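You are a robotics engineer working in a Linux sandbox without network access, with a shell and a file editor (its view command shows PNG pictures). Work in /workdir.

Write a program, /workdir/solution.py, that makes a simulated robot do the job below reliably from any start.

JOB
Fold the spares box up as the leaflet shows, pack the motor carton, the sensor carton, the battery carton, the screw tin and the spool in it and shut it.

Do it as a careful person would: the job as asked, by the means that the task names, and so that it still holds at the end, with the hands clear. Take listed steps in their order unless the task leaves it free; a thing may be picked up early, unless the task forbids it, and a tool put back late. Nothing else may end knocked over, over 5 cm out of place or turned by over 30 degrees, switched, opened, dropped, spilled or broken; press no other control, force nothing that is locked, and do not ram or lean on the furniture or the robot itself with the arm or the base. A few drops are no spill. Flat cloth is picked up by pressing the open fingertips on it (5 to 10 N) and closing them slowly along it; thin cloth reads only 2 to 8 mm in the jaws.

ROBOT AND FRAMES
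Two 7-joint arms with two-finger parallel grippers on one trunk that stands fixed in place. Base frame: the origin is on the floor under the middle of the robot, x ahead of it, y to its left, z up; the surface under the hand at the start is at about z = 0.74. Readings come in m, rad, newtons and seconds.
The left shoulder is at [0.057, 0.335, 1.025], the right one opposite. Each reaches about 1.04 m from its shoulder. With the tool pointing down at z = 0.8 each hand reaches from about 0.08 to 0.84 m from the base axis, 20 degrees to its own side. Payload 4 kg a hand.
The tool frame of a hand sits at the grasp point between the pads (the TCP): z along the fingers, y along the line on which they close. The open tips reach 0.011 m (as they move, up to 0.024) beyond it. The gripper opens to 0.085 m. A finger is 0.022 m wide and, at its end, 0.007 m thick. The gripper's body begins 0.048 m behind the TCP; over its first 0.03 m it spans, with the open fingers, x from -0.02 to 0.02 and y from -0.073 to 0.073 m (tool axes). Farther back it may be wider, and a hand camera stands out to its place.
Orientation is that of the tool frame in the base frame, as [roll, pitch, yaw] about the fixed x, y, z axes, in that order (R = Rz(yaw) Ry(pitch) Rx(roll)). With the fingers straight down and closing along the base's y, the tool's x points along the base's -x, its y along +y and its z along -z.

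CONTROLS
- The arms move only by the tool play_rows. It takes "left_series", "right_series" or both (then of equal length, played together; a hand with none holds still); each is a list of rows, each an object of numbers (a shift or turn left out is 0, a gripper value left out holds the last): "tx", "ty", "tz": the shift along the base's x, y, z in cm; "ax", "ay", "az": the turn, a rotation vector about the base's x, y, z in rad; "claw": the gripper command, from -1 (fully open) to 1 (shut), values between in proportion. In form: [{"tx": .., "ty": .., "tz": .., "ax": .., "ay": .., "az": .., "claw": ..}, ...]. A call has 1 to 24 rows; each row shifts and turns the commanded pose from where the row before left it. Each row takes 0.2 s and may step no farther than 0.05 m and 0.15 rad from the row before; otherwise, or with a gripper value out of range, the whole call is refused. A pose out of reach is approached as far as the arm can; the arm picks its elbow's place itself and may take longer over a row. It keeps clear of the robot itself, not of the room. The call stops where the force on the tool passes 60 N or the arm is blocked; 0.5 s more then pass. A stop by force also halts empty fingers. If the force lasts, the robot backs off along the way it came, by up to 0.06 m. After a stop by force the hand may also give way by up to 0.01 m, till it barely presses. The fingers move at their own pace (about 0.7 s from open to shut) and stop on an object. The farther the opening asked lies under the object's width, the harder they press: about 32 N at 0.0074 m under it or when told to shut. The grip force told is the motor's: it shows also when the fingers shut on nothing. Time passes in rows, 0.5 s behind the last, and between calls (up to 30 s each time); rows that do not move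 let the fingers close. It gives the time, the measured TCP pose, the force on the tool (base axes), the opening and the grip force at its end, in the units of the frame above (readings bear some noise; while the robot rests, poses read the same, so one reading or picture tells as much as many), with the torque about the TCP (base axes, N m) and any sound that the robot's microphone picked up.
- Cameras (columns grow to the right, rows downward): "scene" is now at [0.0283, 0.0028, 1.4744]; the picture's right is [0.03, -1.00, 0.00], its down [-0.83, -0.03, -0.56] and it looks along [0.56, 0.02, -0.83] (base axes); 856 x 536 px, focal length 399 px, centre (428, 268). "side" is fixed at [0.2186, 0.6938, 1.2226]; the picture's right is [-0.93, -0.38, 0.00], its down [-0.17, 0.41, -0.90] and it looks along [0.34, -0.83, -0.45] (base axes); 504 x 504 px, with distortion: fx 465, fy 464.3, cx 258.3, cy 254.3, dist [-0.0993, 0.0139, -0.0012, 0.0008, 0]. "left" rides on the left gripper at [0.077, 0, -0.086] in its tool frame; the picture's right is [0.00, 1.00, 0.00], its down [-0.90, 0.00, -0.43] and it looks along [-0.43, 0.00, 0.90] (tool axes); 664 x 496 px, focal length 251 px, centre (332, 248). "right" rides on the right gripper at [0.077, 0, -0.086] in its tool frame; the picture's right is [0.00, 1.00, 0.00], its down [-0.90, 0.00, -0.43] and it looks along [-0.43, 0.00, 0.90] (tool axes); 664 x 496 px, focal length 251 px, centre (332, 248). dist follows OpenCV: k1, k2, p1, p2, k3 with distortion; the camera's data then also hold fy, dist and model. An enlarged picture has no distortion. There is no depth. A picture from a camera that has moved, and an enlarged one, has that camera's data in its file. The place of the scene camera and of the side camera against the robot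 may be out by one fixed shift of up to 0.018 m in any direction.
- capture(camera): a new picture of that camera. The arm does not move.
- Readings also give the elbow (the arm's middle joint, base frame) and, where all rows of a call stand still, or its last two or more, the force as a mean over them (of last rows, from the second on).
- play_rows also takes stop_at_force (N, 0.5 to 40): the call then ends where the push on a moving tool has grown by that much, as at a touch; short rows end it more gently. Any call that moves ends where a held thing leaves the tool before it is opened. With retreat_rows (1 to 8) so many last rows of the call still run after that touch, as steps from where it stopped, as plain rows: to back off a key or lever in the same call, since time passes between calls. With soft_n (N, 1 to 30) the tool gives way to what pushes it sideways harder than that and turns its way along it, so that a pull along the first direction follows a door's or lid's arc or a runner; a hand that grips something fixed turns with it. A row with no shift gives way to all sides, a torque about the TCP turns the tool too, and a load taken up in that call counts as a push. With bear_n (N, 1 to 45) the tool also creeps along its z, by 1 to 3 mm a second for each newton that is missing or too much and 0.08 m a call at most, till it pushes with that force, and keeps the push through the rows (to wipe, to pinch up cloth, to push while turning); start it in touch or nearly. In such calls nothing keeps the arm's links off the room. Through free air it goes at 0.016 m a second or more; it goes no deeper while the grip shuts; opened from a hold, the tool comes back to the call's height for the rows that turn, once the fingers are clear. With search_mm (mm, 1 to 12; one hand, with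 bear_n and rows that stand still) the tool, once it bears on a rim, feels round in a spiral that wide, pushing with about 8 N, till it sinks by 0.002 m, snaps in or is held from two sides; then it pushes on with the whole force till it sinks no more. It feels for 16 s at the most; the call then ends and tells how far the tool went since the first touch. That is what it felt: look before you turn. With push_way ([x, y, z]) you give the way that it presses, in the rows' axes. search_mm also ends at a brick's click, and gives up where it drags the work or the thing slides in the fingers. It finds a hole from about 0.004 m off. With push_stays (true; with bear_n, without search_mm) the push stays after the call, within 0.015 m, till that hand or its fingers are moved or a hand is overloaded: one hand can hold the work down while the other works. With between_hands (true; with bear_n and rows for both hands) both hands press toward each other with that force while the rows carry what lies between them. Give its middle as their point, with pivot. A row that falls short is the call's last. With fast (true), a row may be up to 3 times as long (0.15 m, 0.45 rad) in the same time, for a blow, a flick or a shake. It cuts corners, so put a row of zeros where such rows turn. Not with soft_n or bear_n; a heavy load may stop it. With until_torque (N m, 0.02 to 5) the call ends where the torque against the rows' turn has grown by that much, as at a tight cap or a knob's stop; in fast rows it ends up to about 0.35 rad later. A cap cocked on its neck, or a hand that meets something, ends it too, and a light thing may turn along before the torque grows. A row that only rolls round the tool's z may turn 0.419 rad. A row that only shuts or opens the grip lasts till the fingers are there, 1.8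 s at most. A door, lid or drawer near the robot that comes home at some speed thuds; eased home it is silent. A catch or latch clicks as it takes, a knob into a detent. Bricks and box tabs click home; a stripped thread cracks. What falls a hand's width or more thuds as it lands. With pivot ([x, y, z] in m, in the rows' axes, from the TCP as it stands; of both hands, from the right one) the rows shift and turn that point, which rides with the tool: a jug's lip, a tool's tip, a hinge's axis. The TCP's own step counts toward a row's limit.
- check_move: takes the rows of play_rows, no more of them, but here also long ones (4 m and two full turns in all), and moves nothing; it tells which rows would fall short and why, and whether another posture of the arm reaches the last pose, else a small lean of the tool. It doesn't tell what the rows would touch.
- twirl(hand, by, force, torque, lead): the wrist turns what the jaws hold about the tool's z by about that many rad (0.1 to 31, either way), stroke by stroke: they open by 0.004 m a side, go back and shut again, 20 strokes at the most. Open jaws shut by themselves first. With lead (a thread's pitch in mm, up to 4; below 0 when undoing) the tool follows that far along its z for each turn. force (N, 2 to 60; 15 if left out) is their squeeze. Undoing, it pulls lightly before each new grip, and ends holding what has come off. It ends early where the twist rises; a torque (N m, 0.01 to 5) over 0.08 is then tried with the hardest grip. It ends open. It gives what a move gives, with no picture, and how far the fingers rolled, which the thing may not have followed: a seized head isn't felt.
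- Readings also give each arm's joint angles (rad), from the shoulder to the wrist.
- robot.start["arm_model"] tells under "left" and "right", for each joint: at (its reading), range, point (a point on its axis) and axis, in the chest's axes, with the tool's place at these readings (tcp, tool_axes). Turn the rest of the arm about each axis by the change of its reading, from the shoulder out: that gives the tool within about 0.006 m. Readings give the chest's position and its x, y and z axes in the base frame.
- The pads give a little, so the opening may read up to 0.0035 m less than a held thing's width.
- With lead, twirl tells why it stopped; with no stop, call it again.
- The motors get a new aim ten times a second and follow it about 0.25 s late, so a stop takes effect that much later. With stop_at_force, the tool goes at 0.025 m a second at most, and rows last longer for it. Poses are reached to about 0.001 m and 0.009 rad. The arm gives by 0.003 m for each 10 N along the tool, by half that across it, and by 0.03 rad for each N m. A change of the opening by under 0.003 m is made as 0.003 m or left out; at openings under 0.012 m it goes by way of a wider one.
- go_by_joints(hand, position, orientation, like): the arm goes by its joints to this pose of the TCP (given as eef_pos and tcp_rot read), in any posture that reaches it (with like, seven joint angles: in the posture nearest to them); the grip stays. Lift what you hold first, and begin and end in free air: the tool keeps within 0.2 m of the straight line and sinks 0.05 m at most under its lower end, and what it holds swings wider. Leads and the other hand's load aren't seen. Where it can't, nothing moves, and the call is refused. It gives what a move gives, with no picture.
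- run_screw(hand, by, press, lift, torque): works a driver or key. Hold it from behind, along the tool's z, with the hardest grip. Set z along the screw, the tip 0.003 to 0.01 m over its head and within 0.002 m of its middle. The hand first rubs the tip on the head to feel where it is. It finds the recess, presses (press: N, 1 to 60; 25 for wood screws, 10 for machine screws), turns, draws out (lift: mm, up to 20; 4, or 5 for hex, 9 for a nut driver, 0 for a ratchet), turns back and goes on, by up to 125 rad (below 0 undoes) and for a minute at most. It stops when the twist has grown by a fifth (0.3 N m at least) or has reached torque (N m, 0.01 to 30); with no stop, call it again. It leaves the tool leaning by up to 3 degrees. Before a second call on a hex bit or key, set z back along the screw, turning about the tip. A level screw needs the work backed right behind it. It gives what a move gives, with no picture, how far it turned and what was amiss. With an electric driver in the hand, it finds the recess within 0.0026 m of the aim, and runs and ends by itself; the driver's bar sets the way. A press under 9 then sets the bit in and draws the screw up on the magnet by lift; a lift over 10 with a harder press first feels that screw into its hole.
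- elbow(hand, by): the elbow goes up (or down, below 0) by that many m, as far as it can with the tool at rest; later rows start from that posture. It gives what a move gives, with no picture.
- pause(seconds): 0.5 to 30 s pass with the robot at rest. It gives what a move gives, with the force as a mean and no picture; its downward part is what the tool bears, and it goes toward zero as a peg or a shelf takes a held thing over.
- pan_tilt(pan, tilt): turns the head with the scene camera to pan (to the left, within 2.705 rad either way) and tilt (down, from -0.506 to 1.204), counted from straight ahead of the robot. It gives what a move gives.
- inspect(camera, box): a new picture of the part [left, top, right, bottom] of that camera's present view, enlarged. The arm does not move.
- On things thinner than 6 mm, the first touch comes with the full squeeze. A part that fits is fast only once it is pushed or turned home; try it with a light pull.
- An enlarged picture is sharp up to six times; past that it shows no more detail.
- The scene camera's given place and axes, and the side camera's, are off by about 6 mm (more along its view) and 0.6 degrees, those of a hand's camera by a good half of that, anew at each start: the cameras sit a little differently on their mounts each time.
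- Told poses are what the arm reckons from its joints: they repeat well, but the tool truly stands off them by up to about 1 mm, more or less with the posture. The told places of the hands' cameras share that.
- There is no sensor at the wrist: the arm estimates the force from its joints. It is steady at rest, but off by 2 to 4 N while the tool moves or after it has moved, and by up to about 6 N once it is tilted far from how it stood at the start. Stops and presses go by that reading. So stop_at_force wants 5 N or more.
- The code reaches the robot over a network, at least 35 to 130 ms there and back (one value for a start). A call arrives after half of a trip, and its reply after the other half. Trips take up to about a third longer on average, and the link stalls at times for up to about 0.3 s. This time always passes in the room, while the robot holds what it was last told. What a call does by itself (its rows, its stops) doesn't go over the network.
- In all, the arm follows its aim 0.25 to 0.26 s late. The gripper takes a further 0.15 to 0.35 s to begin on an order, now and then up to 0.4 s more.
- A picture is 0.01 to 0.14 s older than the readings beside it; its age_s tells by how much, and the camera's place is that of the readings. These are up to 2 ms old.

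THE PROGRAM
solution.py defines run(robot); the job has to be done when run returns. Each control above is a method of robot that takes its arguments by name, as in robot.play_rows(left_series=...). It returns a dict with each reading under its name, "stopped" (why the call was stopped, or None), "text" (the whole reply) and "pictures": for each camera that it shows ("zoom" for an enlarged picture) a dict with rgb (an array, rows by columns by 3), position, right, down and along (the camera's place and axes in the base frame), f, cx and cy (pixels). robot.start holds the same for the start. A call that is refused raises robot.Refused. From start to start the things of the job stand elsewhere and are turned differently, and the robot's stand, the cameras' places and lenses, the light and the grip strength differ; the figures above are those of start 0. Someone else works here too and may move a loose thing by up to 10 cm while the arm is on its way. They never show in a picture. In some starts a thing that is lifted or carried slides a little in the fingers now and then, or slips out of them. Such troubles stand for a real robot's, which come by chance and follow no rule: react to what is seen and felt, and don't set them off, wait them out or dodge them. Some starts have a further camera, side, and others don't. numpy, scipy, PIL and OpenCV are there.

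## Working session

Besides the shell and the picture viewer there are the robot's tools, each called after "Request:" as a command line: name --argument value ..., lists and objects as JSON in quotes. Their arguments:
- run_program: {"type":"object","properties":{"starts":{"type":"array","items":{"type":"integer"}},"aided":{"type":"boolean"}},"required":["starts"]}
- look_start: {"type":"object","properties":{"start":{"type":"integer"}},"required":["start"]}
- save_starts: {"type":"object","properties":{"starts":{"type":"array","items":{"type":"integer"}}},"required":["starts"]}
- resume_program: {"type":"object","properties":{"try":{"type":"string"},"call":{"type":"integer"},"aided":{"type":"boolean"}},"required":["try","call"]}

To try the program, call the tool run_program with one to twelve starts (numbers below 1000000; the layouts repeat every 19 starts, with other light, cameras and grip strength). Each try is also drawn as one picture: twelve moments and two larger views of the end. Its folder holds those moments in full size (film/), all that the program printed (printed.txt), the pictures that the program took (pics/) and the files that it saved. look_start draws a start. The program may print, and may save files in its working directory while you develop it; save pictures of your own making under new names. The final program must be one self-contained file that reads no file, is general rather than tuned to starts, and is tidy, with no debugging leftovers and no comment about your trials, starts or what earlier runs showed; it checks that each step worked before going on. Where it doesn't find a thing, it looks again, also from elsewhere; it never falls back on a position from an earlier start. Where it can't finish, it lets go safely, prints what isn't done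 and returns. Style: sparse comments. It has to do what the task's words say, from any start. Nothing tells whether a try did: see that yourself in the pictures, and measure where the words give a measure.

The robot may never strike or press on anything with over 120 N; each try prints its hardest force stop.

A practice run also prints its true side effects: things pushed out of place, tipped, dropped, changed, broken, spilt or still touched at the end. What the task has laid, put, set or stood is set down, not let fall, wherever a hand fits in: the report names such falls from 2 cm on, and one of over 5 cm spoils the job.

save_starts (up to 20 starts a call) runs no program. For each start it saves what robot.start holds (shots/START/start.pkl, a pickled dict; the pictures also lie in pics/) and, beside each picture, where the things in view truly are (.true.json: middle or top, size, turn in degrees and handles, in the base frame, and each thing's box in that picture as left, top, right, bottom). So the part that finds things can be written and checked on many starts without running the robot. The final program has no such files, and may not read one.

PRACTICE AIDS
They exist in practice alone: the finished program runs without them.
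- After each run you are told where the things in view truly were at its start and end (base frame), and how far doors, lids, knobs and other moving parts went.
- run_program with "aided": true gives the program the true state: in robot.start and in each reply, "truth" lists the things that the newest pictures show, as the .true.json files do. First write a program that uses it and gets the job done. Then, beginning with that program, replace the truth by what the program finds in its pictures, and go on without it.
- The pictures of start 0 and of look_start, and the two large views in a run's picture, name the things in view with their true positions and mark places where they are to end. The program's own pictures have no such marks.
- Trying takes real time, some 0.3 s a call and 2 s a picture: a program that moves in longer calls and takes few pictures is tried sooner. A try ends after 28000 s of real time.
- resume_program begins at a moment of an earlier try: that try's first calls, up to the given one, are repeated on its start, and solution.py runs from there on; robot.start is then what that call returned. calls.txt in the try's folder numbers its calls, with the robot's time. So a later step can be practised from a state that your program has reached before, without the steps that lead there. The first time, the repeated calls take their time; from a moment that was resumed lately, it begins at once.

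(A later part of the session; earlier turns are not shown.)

Request:
run_program --starts '[307,306,311,314,305,318,321,317,319,320]'

```text
start 307: the program ran to its end; ended at 929 s after 436 calls; force stops 0; side effects: none; picture: runs/069_start307/film.png
truly, at the start (base frame, m): spares box middle [0.55, 0.092, 0.741], turned -168.0 degrees; motor carton middle [0.756, 0.037, 0.75], turned 104.0 degrees; spares box inside top [0.55, 0.09, 0.743], turned -168.0 degrees; sensor carton middle [0.778, 0.203, 0.749], turned 153.0 degrees; battery carton middle [0.803, 0.263, 0.748], turned -177.0 degrees; screw tin middle [0.769, -0.21, 0.748], turned 179.0 degrees; spool middle [0.803, -0.042, 0.749], turned 91.0 degrees; spares box right lid wing middle [0.488, -0.125, 0.741], turned to 0.0 degrees (shut 90.0, open 0.0); spares box lid middle [0.591, -0.1, 0.741], turned to 0.0 degrees (shut 90.0, open 0.0); spares box inner wall middle [0.517, 0.244, 0.741], turned to 0.0 degrees (shut 90.0, open 0.0); spares box wall top middle [0.523, 0.217, 0.741], turned to -0.0 degrees (shut 90.0, open 0.0); spares box front wall middle [0.528, 0.191, 0.741], turned to -0.0 degrees (shut 90.0, open 0.0); spares box lid flap middle [0.61, -0.189, 0.741], turned to 0.0 degrees (shut 90.0, open 0.0); spares box right back ear middle [0.458, -0.03, 0.741], turned to 0.0 degrees (shut 90.0, open 0.0); spares box back wall middle [0.571, -0.007, 0.741], turned to -0.0 degrees (shut 90.0, open 0.0); spares box right front ear middle [0.415, 0.168, 0.741], turned to -0.0 degrees (shut 90.0, open 0.0)
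truly, at the end (base frame, m): spares box middle [0.537, 0.104, 0.741], turned -179.0 degrees; motor carton middle [0.5, 0.129, 0.753], turned -179.0 degrees; spares box inside top [0.537, 0.102, 0.743], turned -179.0 degrees; sensor carton middle [0.588, 0.077, 0.752], turned 1.0 degrees; battery carton middle [0.579, 0.13, 0.751], turned -178.0 degrees; screw tin middle [0.48, 0.074, 0.751], turned -179.0 degrees; spool middle [0.53, 0.07, 0.752], turned 93.0 degrees; lens fluid bottle middle [0.435, -0.308, 0.781], turned -90.0 degrees; flux bottle middle [0.492, -0.308, 0.772], turned -90.0 degrees; cleaning caddy middle [0.52, -0.5, 0.754], turned -90.0 degrees; alcohol bottle middle [0.553, -0.308, 0.786], turned -90.0 degrees; glue remover bottle middle [0.615, -0.308, 0.777], turned -90.0 degrees; spares box right front ear middle [0.473, 0.176, 0.766], turned to 89.6 degrees (shut 90.0, open 0.0); spares box wall top middle [0.536, 0.177, 0.79], turned to 90.5 degrees (shut 90.0, open 0.0); spares box front wall middle [0.536, 0.181, 0.766], turned to 89.4 degrees (shut 90.0, open 0.0); spares box inner wall middle [0.536, 0.174, 0.766], turned to 88.6 degrees (shut 90.0, open 0.0)
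truly, parts that move: spares box right lid wing turns from 90 (shut) to 0 (open) degrees: 0 at the start, 0 to 167.6 on the way, 100.2 at the end; spares box lid turns from 90 (shut) to 0 (open) degrees: 0 at the start, -3.9 to 93.1 on the way, 93.1 at the end; spares box inner wall turns from 90 (shut) to 0 (open) degrees: 0 at the start, 0 to 123.4 on the way, 88.6 at the end; spares box wall top turns from 90 (shut) to 0 (open) degrees: -0 at the start, -0.2 to 92.7 on the way, 90.5 at the end; spares box front wall turns from 90 (shut) to 0 (open) degrees: -0 at the start, -0 to 91.4 on the way, 89.4 at the end; spares box lid flap turns from 90 (shut) to 0 (open) degrees: 0 at the start, 0 to 109.8 on the way, 86.5 at the end; spares box right back ear turns from 90 (shut) to 0 (open) degrees: 0 at the start, -24 to 149.2 on the way, 89.4 at the end; spares box back wall turns from 90 (shut) to 0 (open) degrees: -0 at the start, -0.1 to 90.5 on the way, 87.4 at the end

start 306: the program ran to its end; ended at 932 s after 438 calls; force stops 0; side effects: none; picture: runs/069_start306/film.png
truly, at the start (base frame, m): spares box middle [0.499, -0.05, 0.741], turned 156.0 degrees; motor carton middle [0.72, 0.259, 0.75], turned -94.0 degrees; spares box inside top [0.498, -0.052, 0.743], turned 156.0 degrees; sensor carton middle [0.73, 0.048, 0.749], turned -54.0 degrees; battery carton middle [0.678, -0.126, 0.748], turned 63.0 degrees; screw tin middle [0.734, -0.035, 0.748], turned 5.0 degrees; spool middle [0.775, -0.115, 0.749], turned 84.0 degrees; spares box inner wall middle [0.561, 0.091, 0.741], turned to -0.0 degrees (shut 90.0, open 0.0); spares box right front ear middle [0.434, 0.09, 0.741], turned to -0.0 degrees (shut 90.0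, open 0.0); spares box wall top middle [0.55, 0.067, 0.741], turned to -0.0 degrees (shut 90.0, open 0.0); alcohol bottle middle [0.503, -0.408, 0.786], turned -90.0 degrees; spares box left lid wing middle [0.515, -0.275, 0.741], turned to 0.0 degrees (shut 90.0, open 0.0); spares box lid middle [0.419, -0.23, 0.741], turned to -0.0 degrees (shut 90.0, open 0.0); spares box front wall middle [0.539, 0.042, 0.741], turned to -0.0 degrees (shut 90.0, open 0.0); flux bottle middle [0.442, -0.408, 0.772], turned -90.0 degrees; lens fluid bottle middle [0.385, -0.408, 0.781], turned -90.0 degrees
truly, at the end (base frame, m): spares box middle [0.483, 0.021, 0.741], turned 180.0 degrees; motor carton middle [0.445, 0.049, 0.753], turned 180.0 degrees; spares box inside top [0.483, 0.019, 0.743], turned 180.0 degrees; sensor carton middle [0.533, -0.008, 0.752], turned -180.0 degrees; battery carton middle [0.528, 0.043, 0.751], turned 180.0 degrees; screw tin middle [0.427, -0.007, 0.751], turned 6.0 degrees; spool middle [0.477, -0.013, 0.752], turned 81.0 degrees; lens fluid bottle middle [0.385, -0.408, 0.781], turned -90.0 degrees; flux bottle middle [0.442, -0.408, 0.772], turned -90.0 degrees; alcohol bottle middle [0.503, -0.408, 0.786], turned -90.0 degrees; glue remover bottle middle [0.565, -0.408, 0.777], turned -90.0 degrees; contact cleaner bottle middle [0.625, -0.408, 0.79], turned -90.0 degrees; cleaning caddy middle [0.47, -0.6, 0.754], turned -90.0 degrees; main controller module middle [0.625, 0.497, 0.746], turned -90.0 degrees; motor driver module middle [0.687, 0.51, 0.75], turned -90.0 degrees; spares box wall top middle [0.483, 0.094, 0.79], turned to 90.4 degrees (shut 90.0, open 0.0)
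truly, parts that move: spares box inner wall turns from 90 (shut) to 0 (open) degrees: -0 at the start, -0 to 124.7 on the way, 88.7 at the end; spares box right front ear turns from 90 (shut) to 0 (open) degrees: -0 at the start, -18.6 to 147.9 on the way, 89.6 at the end; spares box wall top turns from 90 (shut) to 0 (open) degrees: -0 at the start, -0 to 92.1 on the way, 90.4 at the end; spares box left lid wing turns from 90 (shut) to 0 (open) degrees: 0 at the start, 0 to 168.1 on the way, 99.6 at the end; spares box lid turns from 90 (shut) to 0 (open) degrees: -0 at the start, -2.4 to 92.8 on the way, 92.8 at the end; spares box front wall turns from 90 (shut) to 0 (open) degrees: -0 at the start, -0.1 to 91.6 on the way, 89.4 at the end; spares box lid flap turns from 90 (shut) to 0 (open) degrees: 0 at the start, 0 to 105.4 on the way, 86.8 at the end; spares box right side turns from 90 (shut) to 0 (open) degrees: 0 at the start, 0 to 142.7 on the way, 89.4 at the end

start 311: the program ran to its end; ended at 999 s after 460 calls; force stops 0; side effects: none; picture: runs/069_start311/film.png
truly, at the start (base frame, m): spares box middle [0.45, 0.058, 0.741], turned -6.0 degrees; motor carton middle [0.677, 0.179, 0.75], turned -5.0 degrees; spares box inside top [0.45, 0.059, 0.743], turned -6.0 degrees; sensor carton middle [0.756, 0.062, 0.749], turned -44.0 degrees; battery carton middle [0.755, 0.192, 0.748], turned -159.0 degrees; screw tin middle [0.678, -0.095, 0.748], turned 50.0 degrees; spool middle [0.602, -0.22, 0.749], turned -152.0 degrees; spares box lid flap middle [0.478, 0.343, 0.741], turned to -0.0 degrees (shut 90.0, open 0.0); spares box right lid wing middle [0.574, 0.245, 0.741], turned to 0.0 degrees (shut 90.0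, open 0.0); spares box lid middle [0.469, 0.253, 0.741], turned to -0.0 degrees (shut 90.0, open 0.0); spares box right front ear middle [0.555, -0.056, 0.741], turned to -0.0 degrees (shut 90.0, open 0.0); spares box inner wall middle [0.434, -0.097, 0.741], turned to 0.0 degrees (shut 90.0, open 0.0); spares box wall top middle [0.437, -0.07, 0.741], turned to 0.0 degrees (shut 90.0, open 0.0); spares box front wall middle [0.44, -0.043, 0.741], turned to -0.0 degrees (shut 90.0, open 0.0); spares box left lid wing middle [0.365, 0.266, 0.741], turned to 0.0 degrees (shut 90.0, open 0.0); spares box right back ear middle [0.575, 0.146, 0.741], turned to 0.0 degrees (shut 90.0, open 0.0)
truly, at the end (base frame, m): spares box middle [0.502, 0.021, 0.741], turned -1.0 degrees; motor carton middle [0.464, -0.006, 0.753], turned -1.0 degrees; spares box inside top [0.502, 0.023, 0.743], turned -1.0 degrees; sensor carton middle [0.551, 0.05, 0.752], turned -1.0 degrees; battery carton middle [0.547, -0.004, 0.751], turned 179.0 degrees; screw tin middle [0.445, 0.048, 0.751], turned 54.0 degrees; spool middle [0.495, 0.054, 0.752], turned -153.0 degrees; lens fluid bottle middle [0.385, -0.408, 0.781], turned -90.0 degrees; flux bottle middle [0.442, -0.408, 0.772], turned -90.0 degrees; alcohol bottle middle [0.503, -0.408, 0.786], turned -90.0 degrees; glue remover bottle middle [0.565, -0.408, 0.777], turned -90.0 degrees; contact cleaner bottle middle [0.625, -0.408, 0.79], turned -90.0 degrees; cleaning caddy middle [0.47, -0.6, 0.754], turned -90.0 degrees; main controller module middle [0.625, 0.497, 0.746], turned -90.0 degrees; motor driver module middle [0.687, 0.51, 0.75], turned -90.0 degrees; blue cloth middle [0.659, -0.599, 0.75], its own corners [[0.597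, -0.461, 0.741], [0.596, -0.747, 0.741], [0.739, -0.738, 0.741], [0.71, -0.447, 0.743]], 45% lying open
truly, parts that move: spares box lid flap turns from 90 (shut) to 0 (open) degrees: -0 at the start, -0 to 106.9 on the way, 86.7 at the end; spares box right lid wing turns from 90 (shut) to 0 (open) degrees: 0 at the start, 0 to 166.5 on the way, 99 at the end; spares box lid turns from 90 (shut) to 0 (open) degrees: -0 at the start, -3.1 to 92.9 on the way, 92.9 at the end; spares box right front ear turns from 90 (shut) to 0 (open) degrees: -0 at the start, -13.9 to 145.3 on the way, 89.6 at the end; spares box inner wall turns from 90 (shut) to 0 (open) degrees: 0 at the start, 0 to 125.9 on the way, 86.1 at the end; spares box wall top turns from 90 (shut) to 0 (open) degrees: 0 at the start, 0 to 95 on the way, 93.1 at the end; spares box front wall turns from 90 (shut) to 0 (open) degrees: -0 at the start, -0 to 92 on the way, 89.4 at the end; spares box left lid wing turns from 90 (shut) to 0 (open) degrees: 0 at the start, 0 to 168 on the way, 100.4 at the end
fold the near side wall: the side+ rests at 61 degrees

start 314: the program ran to its end; ended at 902 s after 445 calls; force stops 0; side effects: none; picture: runs/069_start314/film.png
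truly, at the start (base frame, m): spares box middle [0.506, 0.062, 0.741], turned 152.0 degrees; motor carton middle [0.758, 0.182, 0.75], turned -111.0 degrees; spares box inside top [0.505, 0.06, 0.743], turned 152.0 degrees; sensor carton middle [0.671, 0.229, 0.749], turned 1.0 degrees; battery carton middle [0.744, 0.071, 0.748], turned -54.0 degrees; screw tin middle [0.664, -0.081, 0.748], turned 34.0 degrees; spool middle [0.738, -0.157, 0.749], turned -86.0 degrees; spares box left back ear middle [0.561, -0.081, 0.741], turned to 0.0 degrees (shut 90.0, open 0.0); spares box left lid wing middle [0.506, -0.164, 0.741], turned to 0.0 degrees (shut 90.0, open 0.0); spares box right front ear middle [0.451, 0.206, 0.741], turned to -0.0 degrees (shut 90.0, open 0.0); spares box back wall middle [0.459, -0.027, 0.741], turned to -0.0 degrees (shut 90.0, open 0.0); spares box lid middle [0.414, -0.112, 0.741], turned to -0.0 degrees (shut 90.0, open 0.0); spares box inner wall middle [0.578, 0.199, 0.741], turned to -0.0 degrees (shut 90.0, open 0.0); spares box wall top middle [0.565, 0.175, 0.741], turned to -0.0 degrees (shut 90.0, open 0.0); spares box front wall middle [0.553, 0.151, 0.741], turned to -0.0 degrees (shut 90.0, open 0.0); spares box left side middle [0.608, 0.008, 0.741], turned to 0.0 degrees (shut 90.0, open 0.0)
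truly, at the end (base frame, m): spares box middle [0.497, 0.055, 0.741], turned 179.0 degrees; motor carton middle [0.46, 0.083, 0.753], turned 180.0 degrees; spares box inside top [0.497, 0.053, 0.743], turned 179.0 degrees; sensor carton middle [0.547, 0.025, 0.752], turned -1.0 degrees; battery carton middle [0.54, 0.078, 0.751], turned 180.0 degrees; screw tin middle [0.44, 0.029, 0.751], turned 94.0 degrees; spool middle [0.489, 0.022, 0.752], turned -82.0 degrees; lens fluid bottle middle [0.385, -0.358, 0.781], turned -90.0 degrees; flux bottle middle [0.442, -0.358, 0.772], turned -90.0 degrees; alcohol bottle middle [0.503, -0.358, 0.786], turned -90.0 degrees; glue remover bottle middle [0.565, -0.358, 0.777], turned -90.0 degrees; cleaning caddy middle [0.47, -0.55, 0.754], turned -90.0 degrees; contact cleaner bottle middle [0.625, -0.358, 0.79], turned -90.0 degrees; main controller module middle [0.625, 0.547, 0.746], turned -90.0 degrees; spares box wall top middle [0.498, 0.129, 0.789], turned to 90.7 degrees (shut 90.0, open 0.0); spares box right front ear middle [0.436, 0.129, 0.766], turned to 89.6 degrees (shut 90.0, open 0.0)
truly, parts that move: spares box left back ear turns from 90 (shut) to 0 (open) degrees: 0 at the start, -12.5 to 147.5 on the way, 89.4 at the end; spares box left lid wing turns from 90 (shut) to 0 (open) degrees: 0 at the start, 0 to 166 on the way, 98.3 at the end; spares box right front ear turns from 90 (shut) to 0 (open) degrees: -0 at the start, -22.5 to 149.7 on the way, 89.6 at the end; spares box back wall turns from 90 (shut) to 0 (open) degrees: -0 at the start, -0.1 to 90.5 on the way, 87.4 at the end; spares box lid turns from 90 (shut) to 0 (open) degrees: -0 at the start, -3.6 to 92.5 on the way, 92.5 at the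 end; spares box inner wall turns from 90 (shut) to 0 (open) degrees: -0 at the start, -0 to 122.8 on the way, 88.5 at the end; spares box wall top turns from 90 (shut) to 0 (open) degrees: -0 at the start, -0 to 92.5 on the way, 90.7 at the end; spares box front wall turns from 90 (shut) to 0 (open) degrees: -0 at the start, -0.1 to 91.2 on the way, 89.4 at the end

start 305: the program ran to its end; ended at 1057 s after 517 calls; force stops 0; side effects: none; picture: runs/069_start305/film.png
truly, at the start (base frame, m): spares box middle [0.382, -0.108, 0.741], turned -1.0 degrees; motor carton middle [0.587, 0.038, 0.75], turned 0.0 degrees; spares box inside top [0.382, -0.106, 0.743], turned -1.0 degrees; sensor carton middle [0.613, 0.122, 0.749], turned -84.0 degrees; battery carton middle [0.629, -0.086, 0.748], turned -96.0 degrees; screw tin middle [0.678, 0.04, 0.748], turned 67.0 degrees; spool middle [0.582, -0.202, 0.749], turned -131.0 degrees; spares box right front ear middle [0.496, -0.212, 0.741], turned to -0.0 degrees (shut 90.0, open 0.0); contact cleaner bottle middle [0.525, -0.408, 0.79], turned -90.0 degrees; spares box lid flap middle [0.385, 0.179, 0.741], turned to 0.0 degrees (shut 90.0, open 0.0); glue remover bottle middle [0.465, -0.408, 0.777], turned -90.0 degrees; spares box lid middle [0.384, 0.088, 0.741], turned to 0.0 degrees (shut 90.0, open 0.0); spares box right lid wing middle [0.489, 0.09, 0.741], turned to 0.0 degrees (shut 90.0, open 0.0); spares box wall top middle [0.38, -0.236, 0.741], turned to -0.0 degrees (shut 90.0, open 0.0); spares box inner wall middle [0.38, -0.263, 0.741], turned to 0.0 degrees (shut 90.0, open 0.0); alcohol bottle middle [0.403, -0.408, 0.786], turned -90.0 degrees
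truly, at the end (base frame, m): spares box middle [0.422, -0.029, 0.741], turned -1.0 degrees; motor carton middle [0.384, -0.055, 0.753], turned -1.0 degrees; spares box inside top [0.422, -0.028, 0.743], turned -1.0 degrees; sensor carton middle [0.474, -0.001, 0.752], turned 179.0 degrees; battery carton middle [0.464, -0.055, 0.751], turned -1.0 degrees; screw tin middle [0.365, 0.0, 0.751], turned 66.0 degrees; spool middle [0.417, 0.004, 0.752], turned -134.0 degrees; alcohol bottle middle [0.403, -0.408, 0.786], turned -90.0 degrees; glue remover bottle middle [0.465, -0.408, 0.777], turned -90.0 degrees; flux bottle middle [0.342, -0.408, 0.772], turned -90.0 degrees; contact cleaner bottle middle [0.525, -0.408, 0.79], turned -90.0 degrees; lens fluid bottle middle [0.285, -0.408, 0.781], turned -90.0 degrees; main controller module middle [0.525, 0.497, 0.746], turned -90.0 degrees; cleaning caddy middle [0.37, -0.6, 0.754], turned -90.0 degrees; motor driver module middle [0.587, 0.51, 0.75], turned -90.0 degrees; blue cloth middle [0.559, -0.599, 0.75], its own corners [[0.497, -0.461, 0.741], [0.496, -0.747, 0.741], [0.639, -0.738, 0.741], [0.61, -0.447, 0.743]], 45% lying open
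truly, parts that move: spares box right front ear turns from 90 (shut) to 0 (open) degrees: -0 at the start, -14 to 146.6 on the way, 89.6 at the end; spares box lid flap turns from 90 (shut) to 0 (open) degrees: 0 at the start, 0 to 105.9 on the way, 86.4 at the end; spares box lid turns from 90 (shut) to 0 (open) degrees: 0 at the start, -3.5 to 93.3 on the way, 93.3 at the end; spares box right lid wing turns from 90 (shut) to 0 (open) degrees: 0 at the start, 0 to 165.1 on the way, 98.1 at the end; spares box wall top turns from 90 (shut) to 0 (open) degrees: -0 at the start, -0.2 to 95 on the way, 93.1 at the end; spares box inner wall turns from 90 (shut) to 0 (open) degrees: 0 at the start, 0 to 122.8 on the way, 86.1 at the end; spares box left lid wing turns from 90 (shut) to 0 (open) degrees: 0 at the start, 0 to 168.2 on the way, 100.6 at the end; spares box left back ear turns from 90 (shut) to 0 (open) degrees: 0 at the start, -21.4 to 147.5 on the way, 89.4 at the end

start 318: the program ran to its end; ended at 1105 s after 532 calls; force stops 0; side effects: none; picture: runs/069_start318/film.png
truly, at the start (base frame, m): spares box middle [0.399, 0.109, 0.741], turned 9.0 degrees; motor carton middle [0.583, 0.183, 0.75], turned -57.0 degrees; spares box inside top [0.398, 0.111, 0.743], turned 9.0 degrees; sensor carton middle [0.559, 0.276, 0.749], turned -115.0 degrees; battery carton middle [0.599, 0.045, 0.748], turned 126.0 degrees; screw tin middle [0.666, 0.215, 0.748], turned 113.0 degrees; spool middle [0.619, -0.041, 0.749], turned 130.0 degrees; spares box inner wall middle [0.423, -0.044, 0.741], turned to 0.0 degrees (shut 90.0, open 0.0); spares box wall top middle [0.418, -0.018, 0.741], turned to -0.0 degrees (shut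 90.0, open 0.0); spares box front wall middle [0.414, 0.009, 0.741], turned to -0.0 degrees (shut 90.0, open 0.0); spares box right front ear middle [0.529, 0.026, 0.741], turned to -0.0 degrees (shut 90.0, open 0.0); spares box left front ear middle [0.3, -0.01, 0.741], turned to -0.0 degrees (shut 90.0, open 0.0); spares box right side middle [0.513, 0.127, 0.741], turned to 0.0 degrees (shut 90.0, open 0.0); contact cleaner bottle middle [0.525, -0.258, 0.79], turned -90.0 degrees; glue remover bottle middle [0.465, -0.258, 0.777], turned -90.0 degrees; alcohol bottle middle [0.403, -0.258, 0.786], turned -90.0 degrees
truly, at the end (base frame, m): spares box middle [0.423, 0.083, 0.741], turned 0.0 degrees; motor carton middle [0.387, 0.056, 0.753], turned 180.0 degrees; spares box inside top [0.423, 0.085, 0.743], turned 0.0 degrees; sensor carton middle [0.474, 0.112, 0.752], turned -180.0 degrees; battery carton middle [0.467, 0.058, 0.751], turned -180.0 degrees; screw tin middle [0.366, 0.111, 0.751], turned 114.0 degrees; spool middle [0.417, 0.115, 0.752], turned 128.0 degrees; cleaning caddy middle [0.37, -0.45, 0.754], turned -90.0 degrees; alcohol bottle middle [0.403, -0.258, 0.786], turned -90.0 degrees; glue remover bottle middle [0.465, -0.258, 0.777], turned -90.0 degrees; flux bottle middle [0.342, -0.258, 0.772], turned -90.0 degrees; blue cloth middle [0.558, -0.449, 0.75], its own corners [[0.496, -0.311, 0.741], [0.496, -0.597, 0.741], [0.639, -0.588, 0.741], [0.61, -0.297, 0.743]], 45% lying open; contact cleaner bottle middle [0.525, -0.258, 0.79], turned -90.0 degrees; lens fluid bottle middle [0.285, -0.258, 0.781], turned -90.0 degrees; spares box back wall middle [0.423, 0.161, 0.766], turned to 87.4 degrees (shut 90.0, open 0.0); spares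 box left back ear middle [0.359, 0.156, 0.766], turned to 89.4 degrees (shut 90.0, open 0.0)
truly, parts that move: spares box inner wall turns from 90 (shut) to 0 (open) degrees: 0 at the start, 0 to 124.5 on the way, 86.2 at the end; spares box wall top turns from 90 (shut) to 0 (open) degrees: -0 at the start, -0 to 95 on the way, 93 at the end; spares box front wall turns from 90 (shut) to 0 (open) degrees: -0 at the start, -0.1 to 91.1 on the way, 89.4 at the end; spares box right front ear turns from 90 (shut) to 0 (open) degrees: -0 at the start, -11.5 to 147.5 on the way, 89.6 at the end; spares box left front ear turns from 90 (shut) to 0 (open) degrees: -0 at the start, -22.5 to 146.8 on the way, 89.6 at the end; spares box right side turns from 90 (shut) to 0 (open) degrees: 0 at the start, 0 to 140 on the way, 89.7 at the end; spares box lid flap turns from 90 (shut) to 0 (open) degrees: 0 at the start, 0 to 104.1 on the way, 86.5 at the end; spares box lid turns from 90 (shut) to 0 (open) degrees: 0 at the start, -3.7 to 93.2 on the way, 93.2 at the end
make room: stopped in row 10 (left hand): the held thing left the tool; the commanded pose is now the measured one
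pack the sensor carton: stopped in row 1 (left hand): the held thing left the tool; the commanded pose is now the measured one
pack the sensor carton: the sensor carton is not in the fingers

start 321: the program ran to its end; ended at 971 s after 462 calls; force stops 0; side effects: none; picture: runs/069_start321/film.png
truly, at the start (base frame, m): spares box middle [0.434, 0.066, 0.741], turned 12.0 degrees; motor carton middle [0.732, 0.218, 0.75], turned 19.0 degrees; spares box inside top [0.434, 0.067, 0.743], turned 12.0 degrees; sensor carton middle [0.721, 0.001, 0.749], turned -81.0 degrees; battery carton middle [0.612, -0.096, 0.748], turned -11.0 degrees; screw tin middle [0.645, 0.076, 0.748], turned -140.0 degrees; spool middle [0.622, -0.183, 0.749], turned 86.0 degrees; spares box right lid wing middle [0.497, 0.282, 0.741], turned to 0.0 degrees (shut 90.0, open 0.0); spares box right back ear middle [0.527, 0.187, 0.741], turned to 0.0 degrees (shut 90.0, open 0.0); spares box lid middle [0.395, 0.258, 0.741], turned to 0.0 degrees (shut 90.0, open 0.0); spares box back wall middle [0.414, 0.164, 0.741], turned to 0.0 degrees (shut 90.0, open 0.0); spares box right side middle [0.548, 0.089, 0.741], turned to 0.0 degrees (shut 90.0, open 0.0); spares box lid flap middle [0.377, 0.347, 0.741], turned to -0.0 degrees (shut 90.0, open 0.0); spares box inner wall middle [0.465, -0.086, 0.741], turned to 0.0 degrees (shut 90.0, open 0.0); alcohol bottle middle [0.453, -0.358, 0.786], turned -90.0 degrees; spares box left lid wing middle [0.291, 0.24, 0.741], turned to 0.0 degrees (shut 90.0, open 0.0)
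truly, at the end (base frame, m): spares box middle [0.452, 0.014, 0.741], turned 1.0 degrees; motor carton middle [0.415, -0.012, 0.753], turned 1.0 degrees; spares box inside top [0.452, 0.016, 0.743], turned 1.0 degrees; sensor carton middle [0.501, 0.045, 0.752], turned -179.0 degrees; battery carton middle [0.494, -0.008, 0.751], turned 1.0 degrees; screw tin middle [0.394, 0.042, 0.751], turned -140.0 degrees; spool middle [0.444, 0.047, 0.752], turned 86.0 degrees; alcohol bottle middle [0.453, -0.358, 0.786], turned -90.0 degrees; flux bottle middle [0.392, -0.358, 0.772], turned -90.0 degrees; lens fluid bottle middle [0.335, -0.358, 0.781], turned -90.0 degrees; glue remover bottle middle [0.515, -0.358, 0.777], turned -90.0 degrees; cleaning caddy middle [0.42, -0.55, 0.754], turned -90.0 degrees; contact cleaner bottle middle [0.575, -0.358, 0.79], turned -90.0 degrees; main controller module middle [0.575, 0.547, 0.746], turned -90.0 degrees; blue cloth middle [0.609, -0.549, 0.75], its own corners [[0.547, -0.411, 0.741], [0.546, -0.697, 0.741], [0.689, -0.688, 0.741], [0.66, -0.397, 0.743]], 45% lying open; motor driver module middle [0.637, 0.56, 0.75], turned -90.0 degrees
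truly, parts that move: spares box right lid wing turns from 90 (shut) to 0 (open) degrees: 0 at the start, 0 to 169.9 on the way, 100.5 at the end; spares box right back ear turns from 90 (shut) to 0 (open) degrees: 0 at the start, -11.5 to 147.4 on the way, 89.4 at the end; spares box lid turns from 90 (shut) to 0 (open) degrees: 0 at the start, -2.4 to 92.5 on the way, 92.5 at the end; spares box back wall turns from 90 (shut) to 0 (open) degrees: 0 at the start, -0.1 to 90.5 on the way, 87.4 at the end; spares box right side turns from 90 (shut) to 0 (open) degrees: 0 at the start, 0 to 140 on the way, 89.7 at the end; spares box lid flap turns from 90 (shut) to 0 (open) degrees: -0 at the start, -0 to 105.5 on the way, 87 at the end; spares box inner wall turns from 90 (shut) to 0 (open) degrees: 0 at the start, 0 to 124.1 on the way, 86 at the end; spares box left lid wing turns from 90 (shut) to 0 (open) degrees: 0 at the start, 0 to 168.2 on the way, 100.6 at the end

start 317: the program ran to its end; ended at 1000 s after 487 calls; force stops 0; side effects: none; picture: runs/069_start317/film.png
truly, at the start (base frame, m): spares box middle [0.404, -0.073, 0.741], turned -157.0 degrees; motor carton middle [0.694, 0.019, 0.75], turned -76.0 degrees; spares box inside top [0.405, -0.075, 0.743], turned -157.0 degrees; sensor carton middle [0.618, 0.074, 0.749], turned -79.0 degrees; battery carton middle [0.6, -0.003, 0.748], turned -96.0 degrees; screw tin middle [0.681, -0.063, 0.748], turned 169.0 degrees; spool middle [0.692, -0.206, 0.749], turned 87.0 degrees; contact cleaner bottle middle [0.525, -0.458, 0.79], turned -90.0 degrees; glue remover bottle middle [0.465, -0.458, 0.777], turned -90.0 degrees; spares box lid flap middle [0.516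, -0.338, 0.741], turned to 0.0 degrees (shut 90.0, open 0.0); spares box left front ear middle [0.471, 0.066, 0.741], turned to -0.0 degrees (shut 90.0, open 0.0); alcohol bottle middle [0.403, -0.458, 0.786], turned -90.0 degrees; spares box lid middle [0.481, -0.254, 0.741], turned to 0.0 degrees (shut 90.0, open 0.0); spares box left lid wing middle [0.579, -0.216, 0.741], turned to 0.0 degrees (shut 90.0, open 0.0); spares box left side middle [0.511, -0.028, 0.741], turned to 0.0 degrees (shut 90.0, open 0.0); spares box inner wall middle [0.344, 0.07, 0.741], turned to 0.0 degrees (shut 90.0, open 0.0)
truly, at the end (base frame, m): spares box middle [0.424, 0.061, 0.741], turned 179.0 degrees; motor carton middle [0.387, 0.088, 0.753], turned 179.0 degrees; spares box inside top [0.424, 0.059, 0.743], turned 179.0 degrees; sensor carton middle [0.474, 0.03, 0.752], turned 179.0 degrees; battery carton middle [0.467, 0.084, 0.751], turned 179.0 degrees; screw tin middle [0.368, 0.034, 0.751], turned 168.0 degrees; spool middle [0.418, 0.027, 0.752], turned 86.0 degrees; alcohol bottle middle [0.403, -0.458, 0.786], turned -90.0 degrees; glue remover bottle middle [0.465, -0.458, 0.777], turned -90.0 degrees; flux bottle middle [0.342, -0.458, 0.772], turned -90.0 degrees; contact cleaner bottle middle [0.525, -0.458, 0.79], turned -90.0 degrees; lens fluid bottle middle [0.285, -0.458, 0.781], turned -90.0 degrees; main controller module middle [0.525, 0.447, 0.746], turned -90.0 degrees; motor driver module middle [0.587, 0.46, 0.75], turned -90.0 degrees; cleaning caddy middle [0.37, -0.65, 0.754], turned -90.0 degrees; spares box wall top middle [0.424, 0.134, 0.79], turned to 90.2 degrees (shut 90.0, open 0.0)
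truly, parts that move: spares box lid flap turns from 90 (shut) to 0 (open) degrees: 0 at the start, 0 to 107.8 on the way, 88.2 at the end; spares box left front ear turns from 90 (shut) to 0 (open) degrees: -0 at the start, -9.5 to 148.2 on the way, 89.6 at the end; spares box lid turns from 90 (shut) to 0 (open) degrees: 0 at the start, -3 to 91.1 on the way, 91.1 at the end; spares box left lid wing turns from 90 (shut) to 0 (open) degrees: 0 at the start, 0 to 166.5 on the way, 97.8 at the end; spares box left side turns from 90 (shut) to 0 (open) degrees: 0 at the start, 0 to 139.1 on the way, 89.3 at the end; spares box inner wall turns from 90 (shut) to 0 (open) degrees: 0 at the start, 0 to 125 on the way, 89 at the end; spares box right lid wing turns from 90 (shut) to 0 (open) degrees: 0 at the start, 0 to 167.5 on the way, 100.1 at the end; spares box front wall turns from 90 (shut) to 0 (open) degrees: -0 at the start, -0 to 91.7 on the way, 89.4 at the end

start 319: the program ran to its end; ended at 946 s after 470 calls; force stops 0; side effects: none; picture: runs/069_start319/film.png
truly, at the start (base frame, m): spares box middle [0.414, 0.096, 0.741], turned 158.0 degrees; motor carton middle [0.72, 0.207, 0.75], turned -4.0 degrees; spares box inside top [0.414, 0.095, 0.743], turned 158.0 degrees; sensor carton middle [0.681, 0.091, 0.749], turned -45.0 degrees; battery carton middle [0.574, -0.029, 0.748], turned -112.0 degrees; screw tin middle [0.588, -0.141, 0.748], turned -18.0 degrees; spool middle [0.69, -0.157, 0.749], turned -24.0 degrees; alcohol bottle middle [0.453, -0.358, 0.786], turned -90.0 degrees; glue remover bottle middle [0.515, -0.358, 0.777], turned -90.0 degrees; contact cleaner bottle middle [0.575, -0.358,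 0.79], turned -90.0 degrees; spares box left lid wing middle [0.437, -0.128, 0.741], turned to 0.0 degrees (shut 90.0, open 0.0); flux bottle middle [0.392, -0.358, 0.772], turned -90.0 degrees; spares box inner wall middle [0.473, 0.24, 0.741], turned to 0.0 degrees (shut 90.0, open 0.0); spares box wall top middle [0.463, 0.215, 0.741], turned to 0.0 degrees (shut 90.0, open 0.0); spares box front wall middle [0.452, 0.19, 0.741], turned to -0.0 degrees (shut 90.0, open 0.0); lens fluid bottle middle [0.335, -0.358, 0.781], turned -90.0 degrees
truly, at the end (base frame, m): spares box middle [0.444, 0.058, 0.741], turned 179.0 degrees; motor carton middle [0.407, 0.085, 0.753], turned -1.0 degrees; spares box inside top [0.444, 0.057, 0.743], turned 179.0 degrees; sensor carton middle [0.492, 0.028, 0.752], turned 179.0 degrees; battery carton middle [0.488, 0.08, 0.751], turned 179.0 degrees; screw tin middle [0.387, 0.031, 0.751], turned -16.0 degrees; spool middle [0.436, 0.025, 0.752], turned -25.0 degrees; alcohol bottle middle [0.453, -0.358, 0.786], turned -90.0 degrees; flux bottle middle [0.392, -0.358, 0.772], turned -90.0 degrees; lens fluid bottle middle [0.335, -0.358, 0.781], turned -90.0 degrees; glue remover bottle middle [0.515, -0.358, 0.777], turned -90.0 degrees; cleaning caddy middle [0.42, -0.55, 0.754], turned -90.0 degrees; contact cleaner bottle middle [0.575, -0.358, 0.79], turned -90.0 degrees; main controller module middle [0.575, 0.547, 0.746], turned -90.0 degrees; blue cloth middle [0.608, -0.549, 0.75], its own corners [[0.546, -0.411, 0.741], [0.546, -0.697, 0.741], [0.689, -0.688, 0.741], [0.66, -0.397, 0.743]], 45% lying open; spares box wall top middle [0.445, 0.132, 0.789], turned to 90.8 degrees (shut 90.0, open 0.0)
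truly, parts that move: spares box left lid wing turns from 90 (shut) to 0 (open) degrees: 0 at the start, 0 to 168.7 on the way, 100.2 at the end; spares box inner wall turns from 90 (shut) to 0 (open) degrees: 0 at the start, 0 to 123.1 on the way, 88.4 at the end; spares box wall top turns from 90 (shut) to 0 (open) degrees: 0 at the start, 0 to 92.6 on the way, 90.8 at the end; spares box front wall turns from 90 (shut) to 0 (open) degrees: -0 at the start, -0.1 to 91.4 on the way, 89.4 at the end; spares box right front ear turns from 90 (shut) to 0 (open) degrees: -0 at the start, -16.4 to 148.4 on the way, 89.6 at the end; spares box right side turns from 90 (shut) to 0 (open) degrees: -0 at the start, -0 to 141.9 on the way, 89.4 at the end; spares box right back ear turns from 90 (shut) to 0 (open) degrees: 0 at the start, -16.3 to 149 on the way, 89.4 at the end; spares box back wall turns from 90 (shut) to 0 (open) degrees: -0 at the start, -0.1 to 90.5 on the way, 87.4 at the end

start 320: the program ran to its end; ended at 1021 s after 520 calls; force stops 0; side effects: none; picture: runs/069_start320/film.png
truly, at the start (base frame, m): spares box middle [0.372, -0.038, 0.741], turned -168.0 degrees; motor carton middle [0.607, 0.109, 0.75], turned 60.0 degrees; spares box inside top [0.372, -0.04, 0.743], turned -168.0 degrees; sensor carton middle [0.537, 0.199, 0.749], turned -84.0 degrees; battery carton middle [0.602, 0.015, 0.748], turned -16.0 degrees; screw tin middle [0.656, -0.286, 0.748], turned 70.0 degrees; spool middle [0.611, -0.13, 0.749], turned 148.0 degrees; spares box left front ear middle [0.463, 0.087, 0.741], turned to -0.0 degrees (shut 90.0, open 0.0); contact cleaner bottle middle [0.525, -0.408, 0.79], turned -90.0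 degrees; glue remover bottle middle [0.465, -0.408, 0.777], turned -90.0 degrees; alcohol bottle middle [0.403, -0.408, 0.786], turned -90.0 degrees; spares box wall top middle [0.345, 0.087, 0.741], turned to -0.0 degrees (shut 90.0, open 0.0); spares box lid flap middle [0.434, -0.319, 0.741], turned to 0.0 degrees (shut 90.0, open 0.0); spares box inner wall middle [0.339, 0.113, 0.741], turned to 0.0 degrees (shut 90.0, open 0.0); spares box front wall middle [0.35, 0.06, 0.741], turned to -0.0 degrees (shut 90.0, open 0.0); spares box lid middle [0.414, -0.23, 0.741], turned to 0.0 degrees (shut 90.0, open 0.0)
truly, at the end (base frame, m): spares box middle [0.424, 0.009, 0.741], turned 180.0 degrees; motor carton middle [0.384, 0.035, 0.753], turned 0.0 degrees; spares box inside top [0.424, 0.007, 0.743], turned 180.0 degrees; sensor carton middle [0.472, -0.023, 0.752], turned 180.0 degrees; battery carton middle [0.469, 0.031, 0.751], turned -1.0 degrees; screw tin middle [0.366, -0.02, 0.751], turned 76.0 degrees; spool middle [0.418, -0.025, 0.752], turned 177.0 degrees; alcohol bottle middle [0.403, -0.408, 0.786], turned -90.0 degrees; glue remover bottle middle [0.465, -0.408, 0.777], turned -90.0 degrees; flux bottle middle [0.342, -0.408, 0.772], turned -90.0 degrees; contact cleaner bottle middle [0.525, -0.408, 0.79], turned -90.0 degrees; lens fluid bottle middle [0.285, -0.408, 0.781], turned -90.0 degrees; main controller module middle [0.525, 0.497, 0.746], turned -90.0 degrees; cleaning caddy middle [0.37, -0.6, 0.754], turned -90.0 degrees; motor driver module middle [0.587, 0.51, 0.75], turned -90.0 degrees; blue cloth middle [0.559, -0.599, 0.75], its own corners [[0.497, -0.461, 0.741], [0.496, -0.747, 0.741], [0.639, -0.738, 0.741], [0.61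, -0.447, 0.743]], 45% lying open
truly, parts that move: spares box left front ear turns from 90 (shut) to 0 (open) degrees: -0 at the start, -13.5 to 146.9 on the way, 89.6 at the end; spares box wall top turns from 90 (shut) to 0 (open) degrees: -0 at the start, -0 to 91.6 on the way, 89.9 at the end; spares box lid flap turns from 90 (shut) to 0 (open) degrees: 0 at the start, 0 to 105.1 on the way, 86.9 at the end; spares box inner wall turns from 90 (shut) to 0 (open) degrees: 0 at the start, 0 to 125.8 on the way, 89.3 at the end; spares box front wall turns from 90 (shut) to 0 (open) degrees: -0 at the start, -0.1 to 91.1 on the way, 89.4 at the end; spares box lid turns from 90 (shut) to 0 (open) degrees: 0 at the start, -4.7 to 92.7 on the way, 92.7 at the end; spares box right lid wing turns from 90 (shut) to 0 (open) degrees: 0 at the start, 0 to 166.5 on the way, 99.6 at the end; spares box right front ear turns from 90 (shut) to 0 (open) degrees: -0 at the start, -19.5 to 148.7 on the way, 89.6 at the end
make room: stopped in row 5 (right hand): the held thing left the tool; the commanded pose is now the measured one
pack the screw tin: the screw tin is not under the hand
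```

```bash
cd /workdir && cmp solution.py dev/final_v2.py && echo same; for s in 307 306 311 314 305 318 321 317 319 320; do echo "== $s"; cat runs/069_start$s/printed.txt; done; ls runs/069_start318 runs/069_start318/film
```

```text
same
== 307
== 306
== 311
fold the near side wall: the side+ rests at 61 degrees
== 314
== 305
== 318
make room: stopped in row 10 (left hand): the held thing left the tool; the commanded pose is now the measured one
pack the sensor carton: stopped in row 1 (left hand): the held thing left the tool; the commanded pose is now the measured one
pack the sensor carton: the sensor carton is not in the fingers
== 321
== 317
== 319
== 320
make room: stopped in row 5 (right hand): the held thing left the tool; the commanded pose is now the measured one
pack the screw tin: the screw tin is not under the hand
runs/069_start318:
calls.txt
film
film.png
pics
printed.txt
solution.py

runs/069_start318/film:
00_0s.png
01_45s.png
02_80s.png
03_134s.png
04_187s.png
05_264s.png
06_370s.png
07_518s.png
08_677s.png
09_841s.png
10_984s.png
11_1105s.png
```

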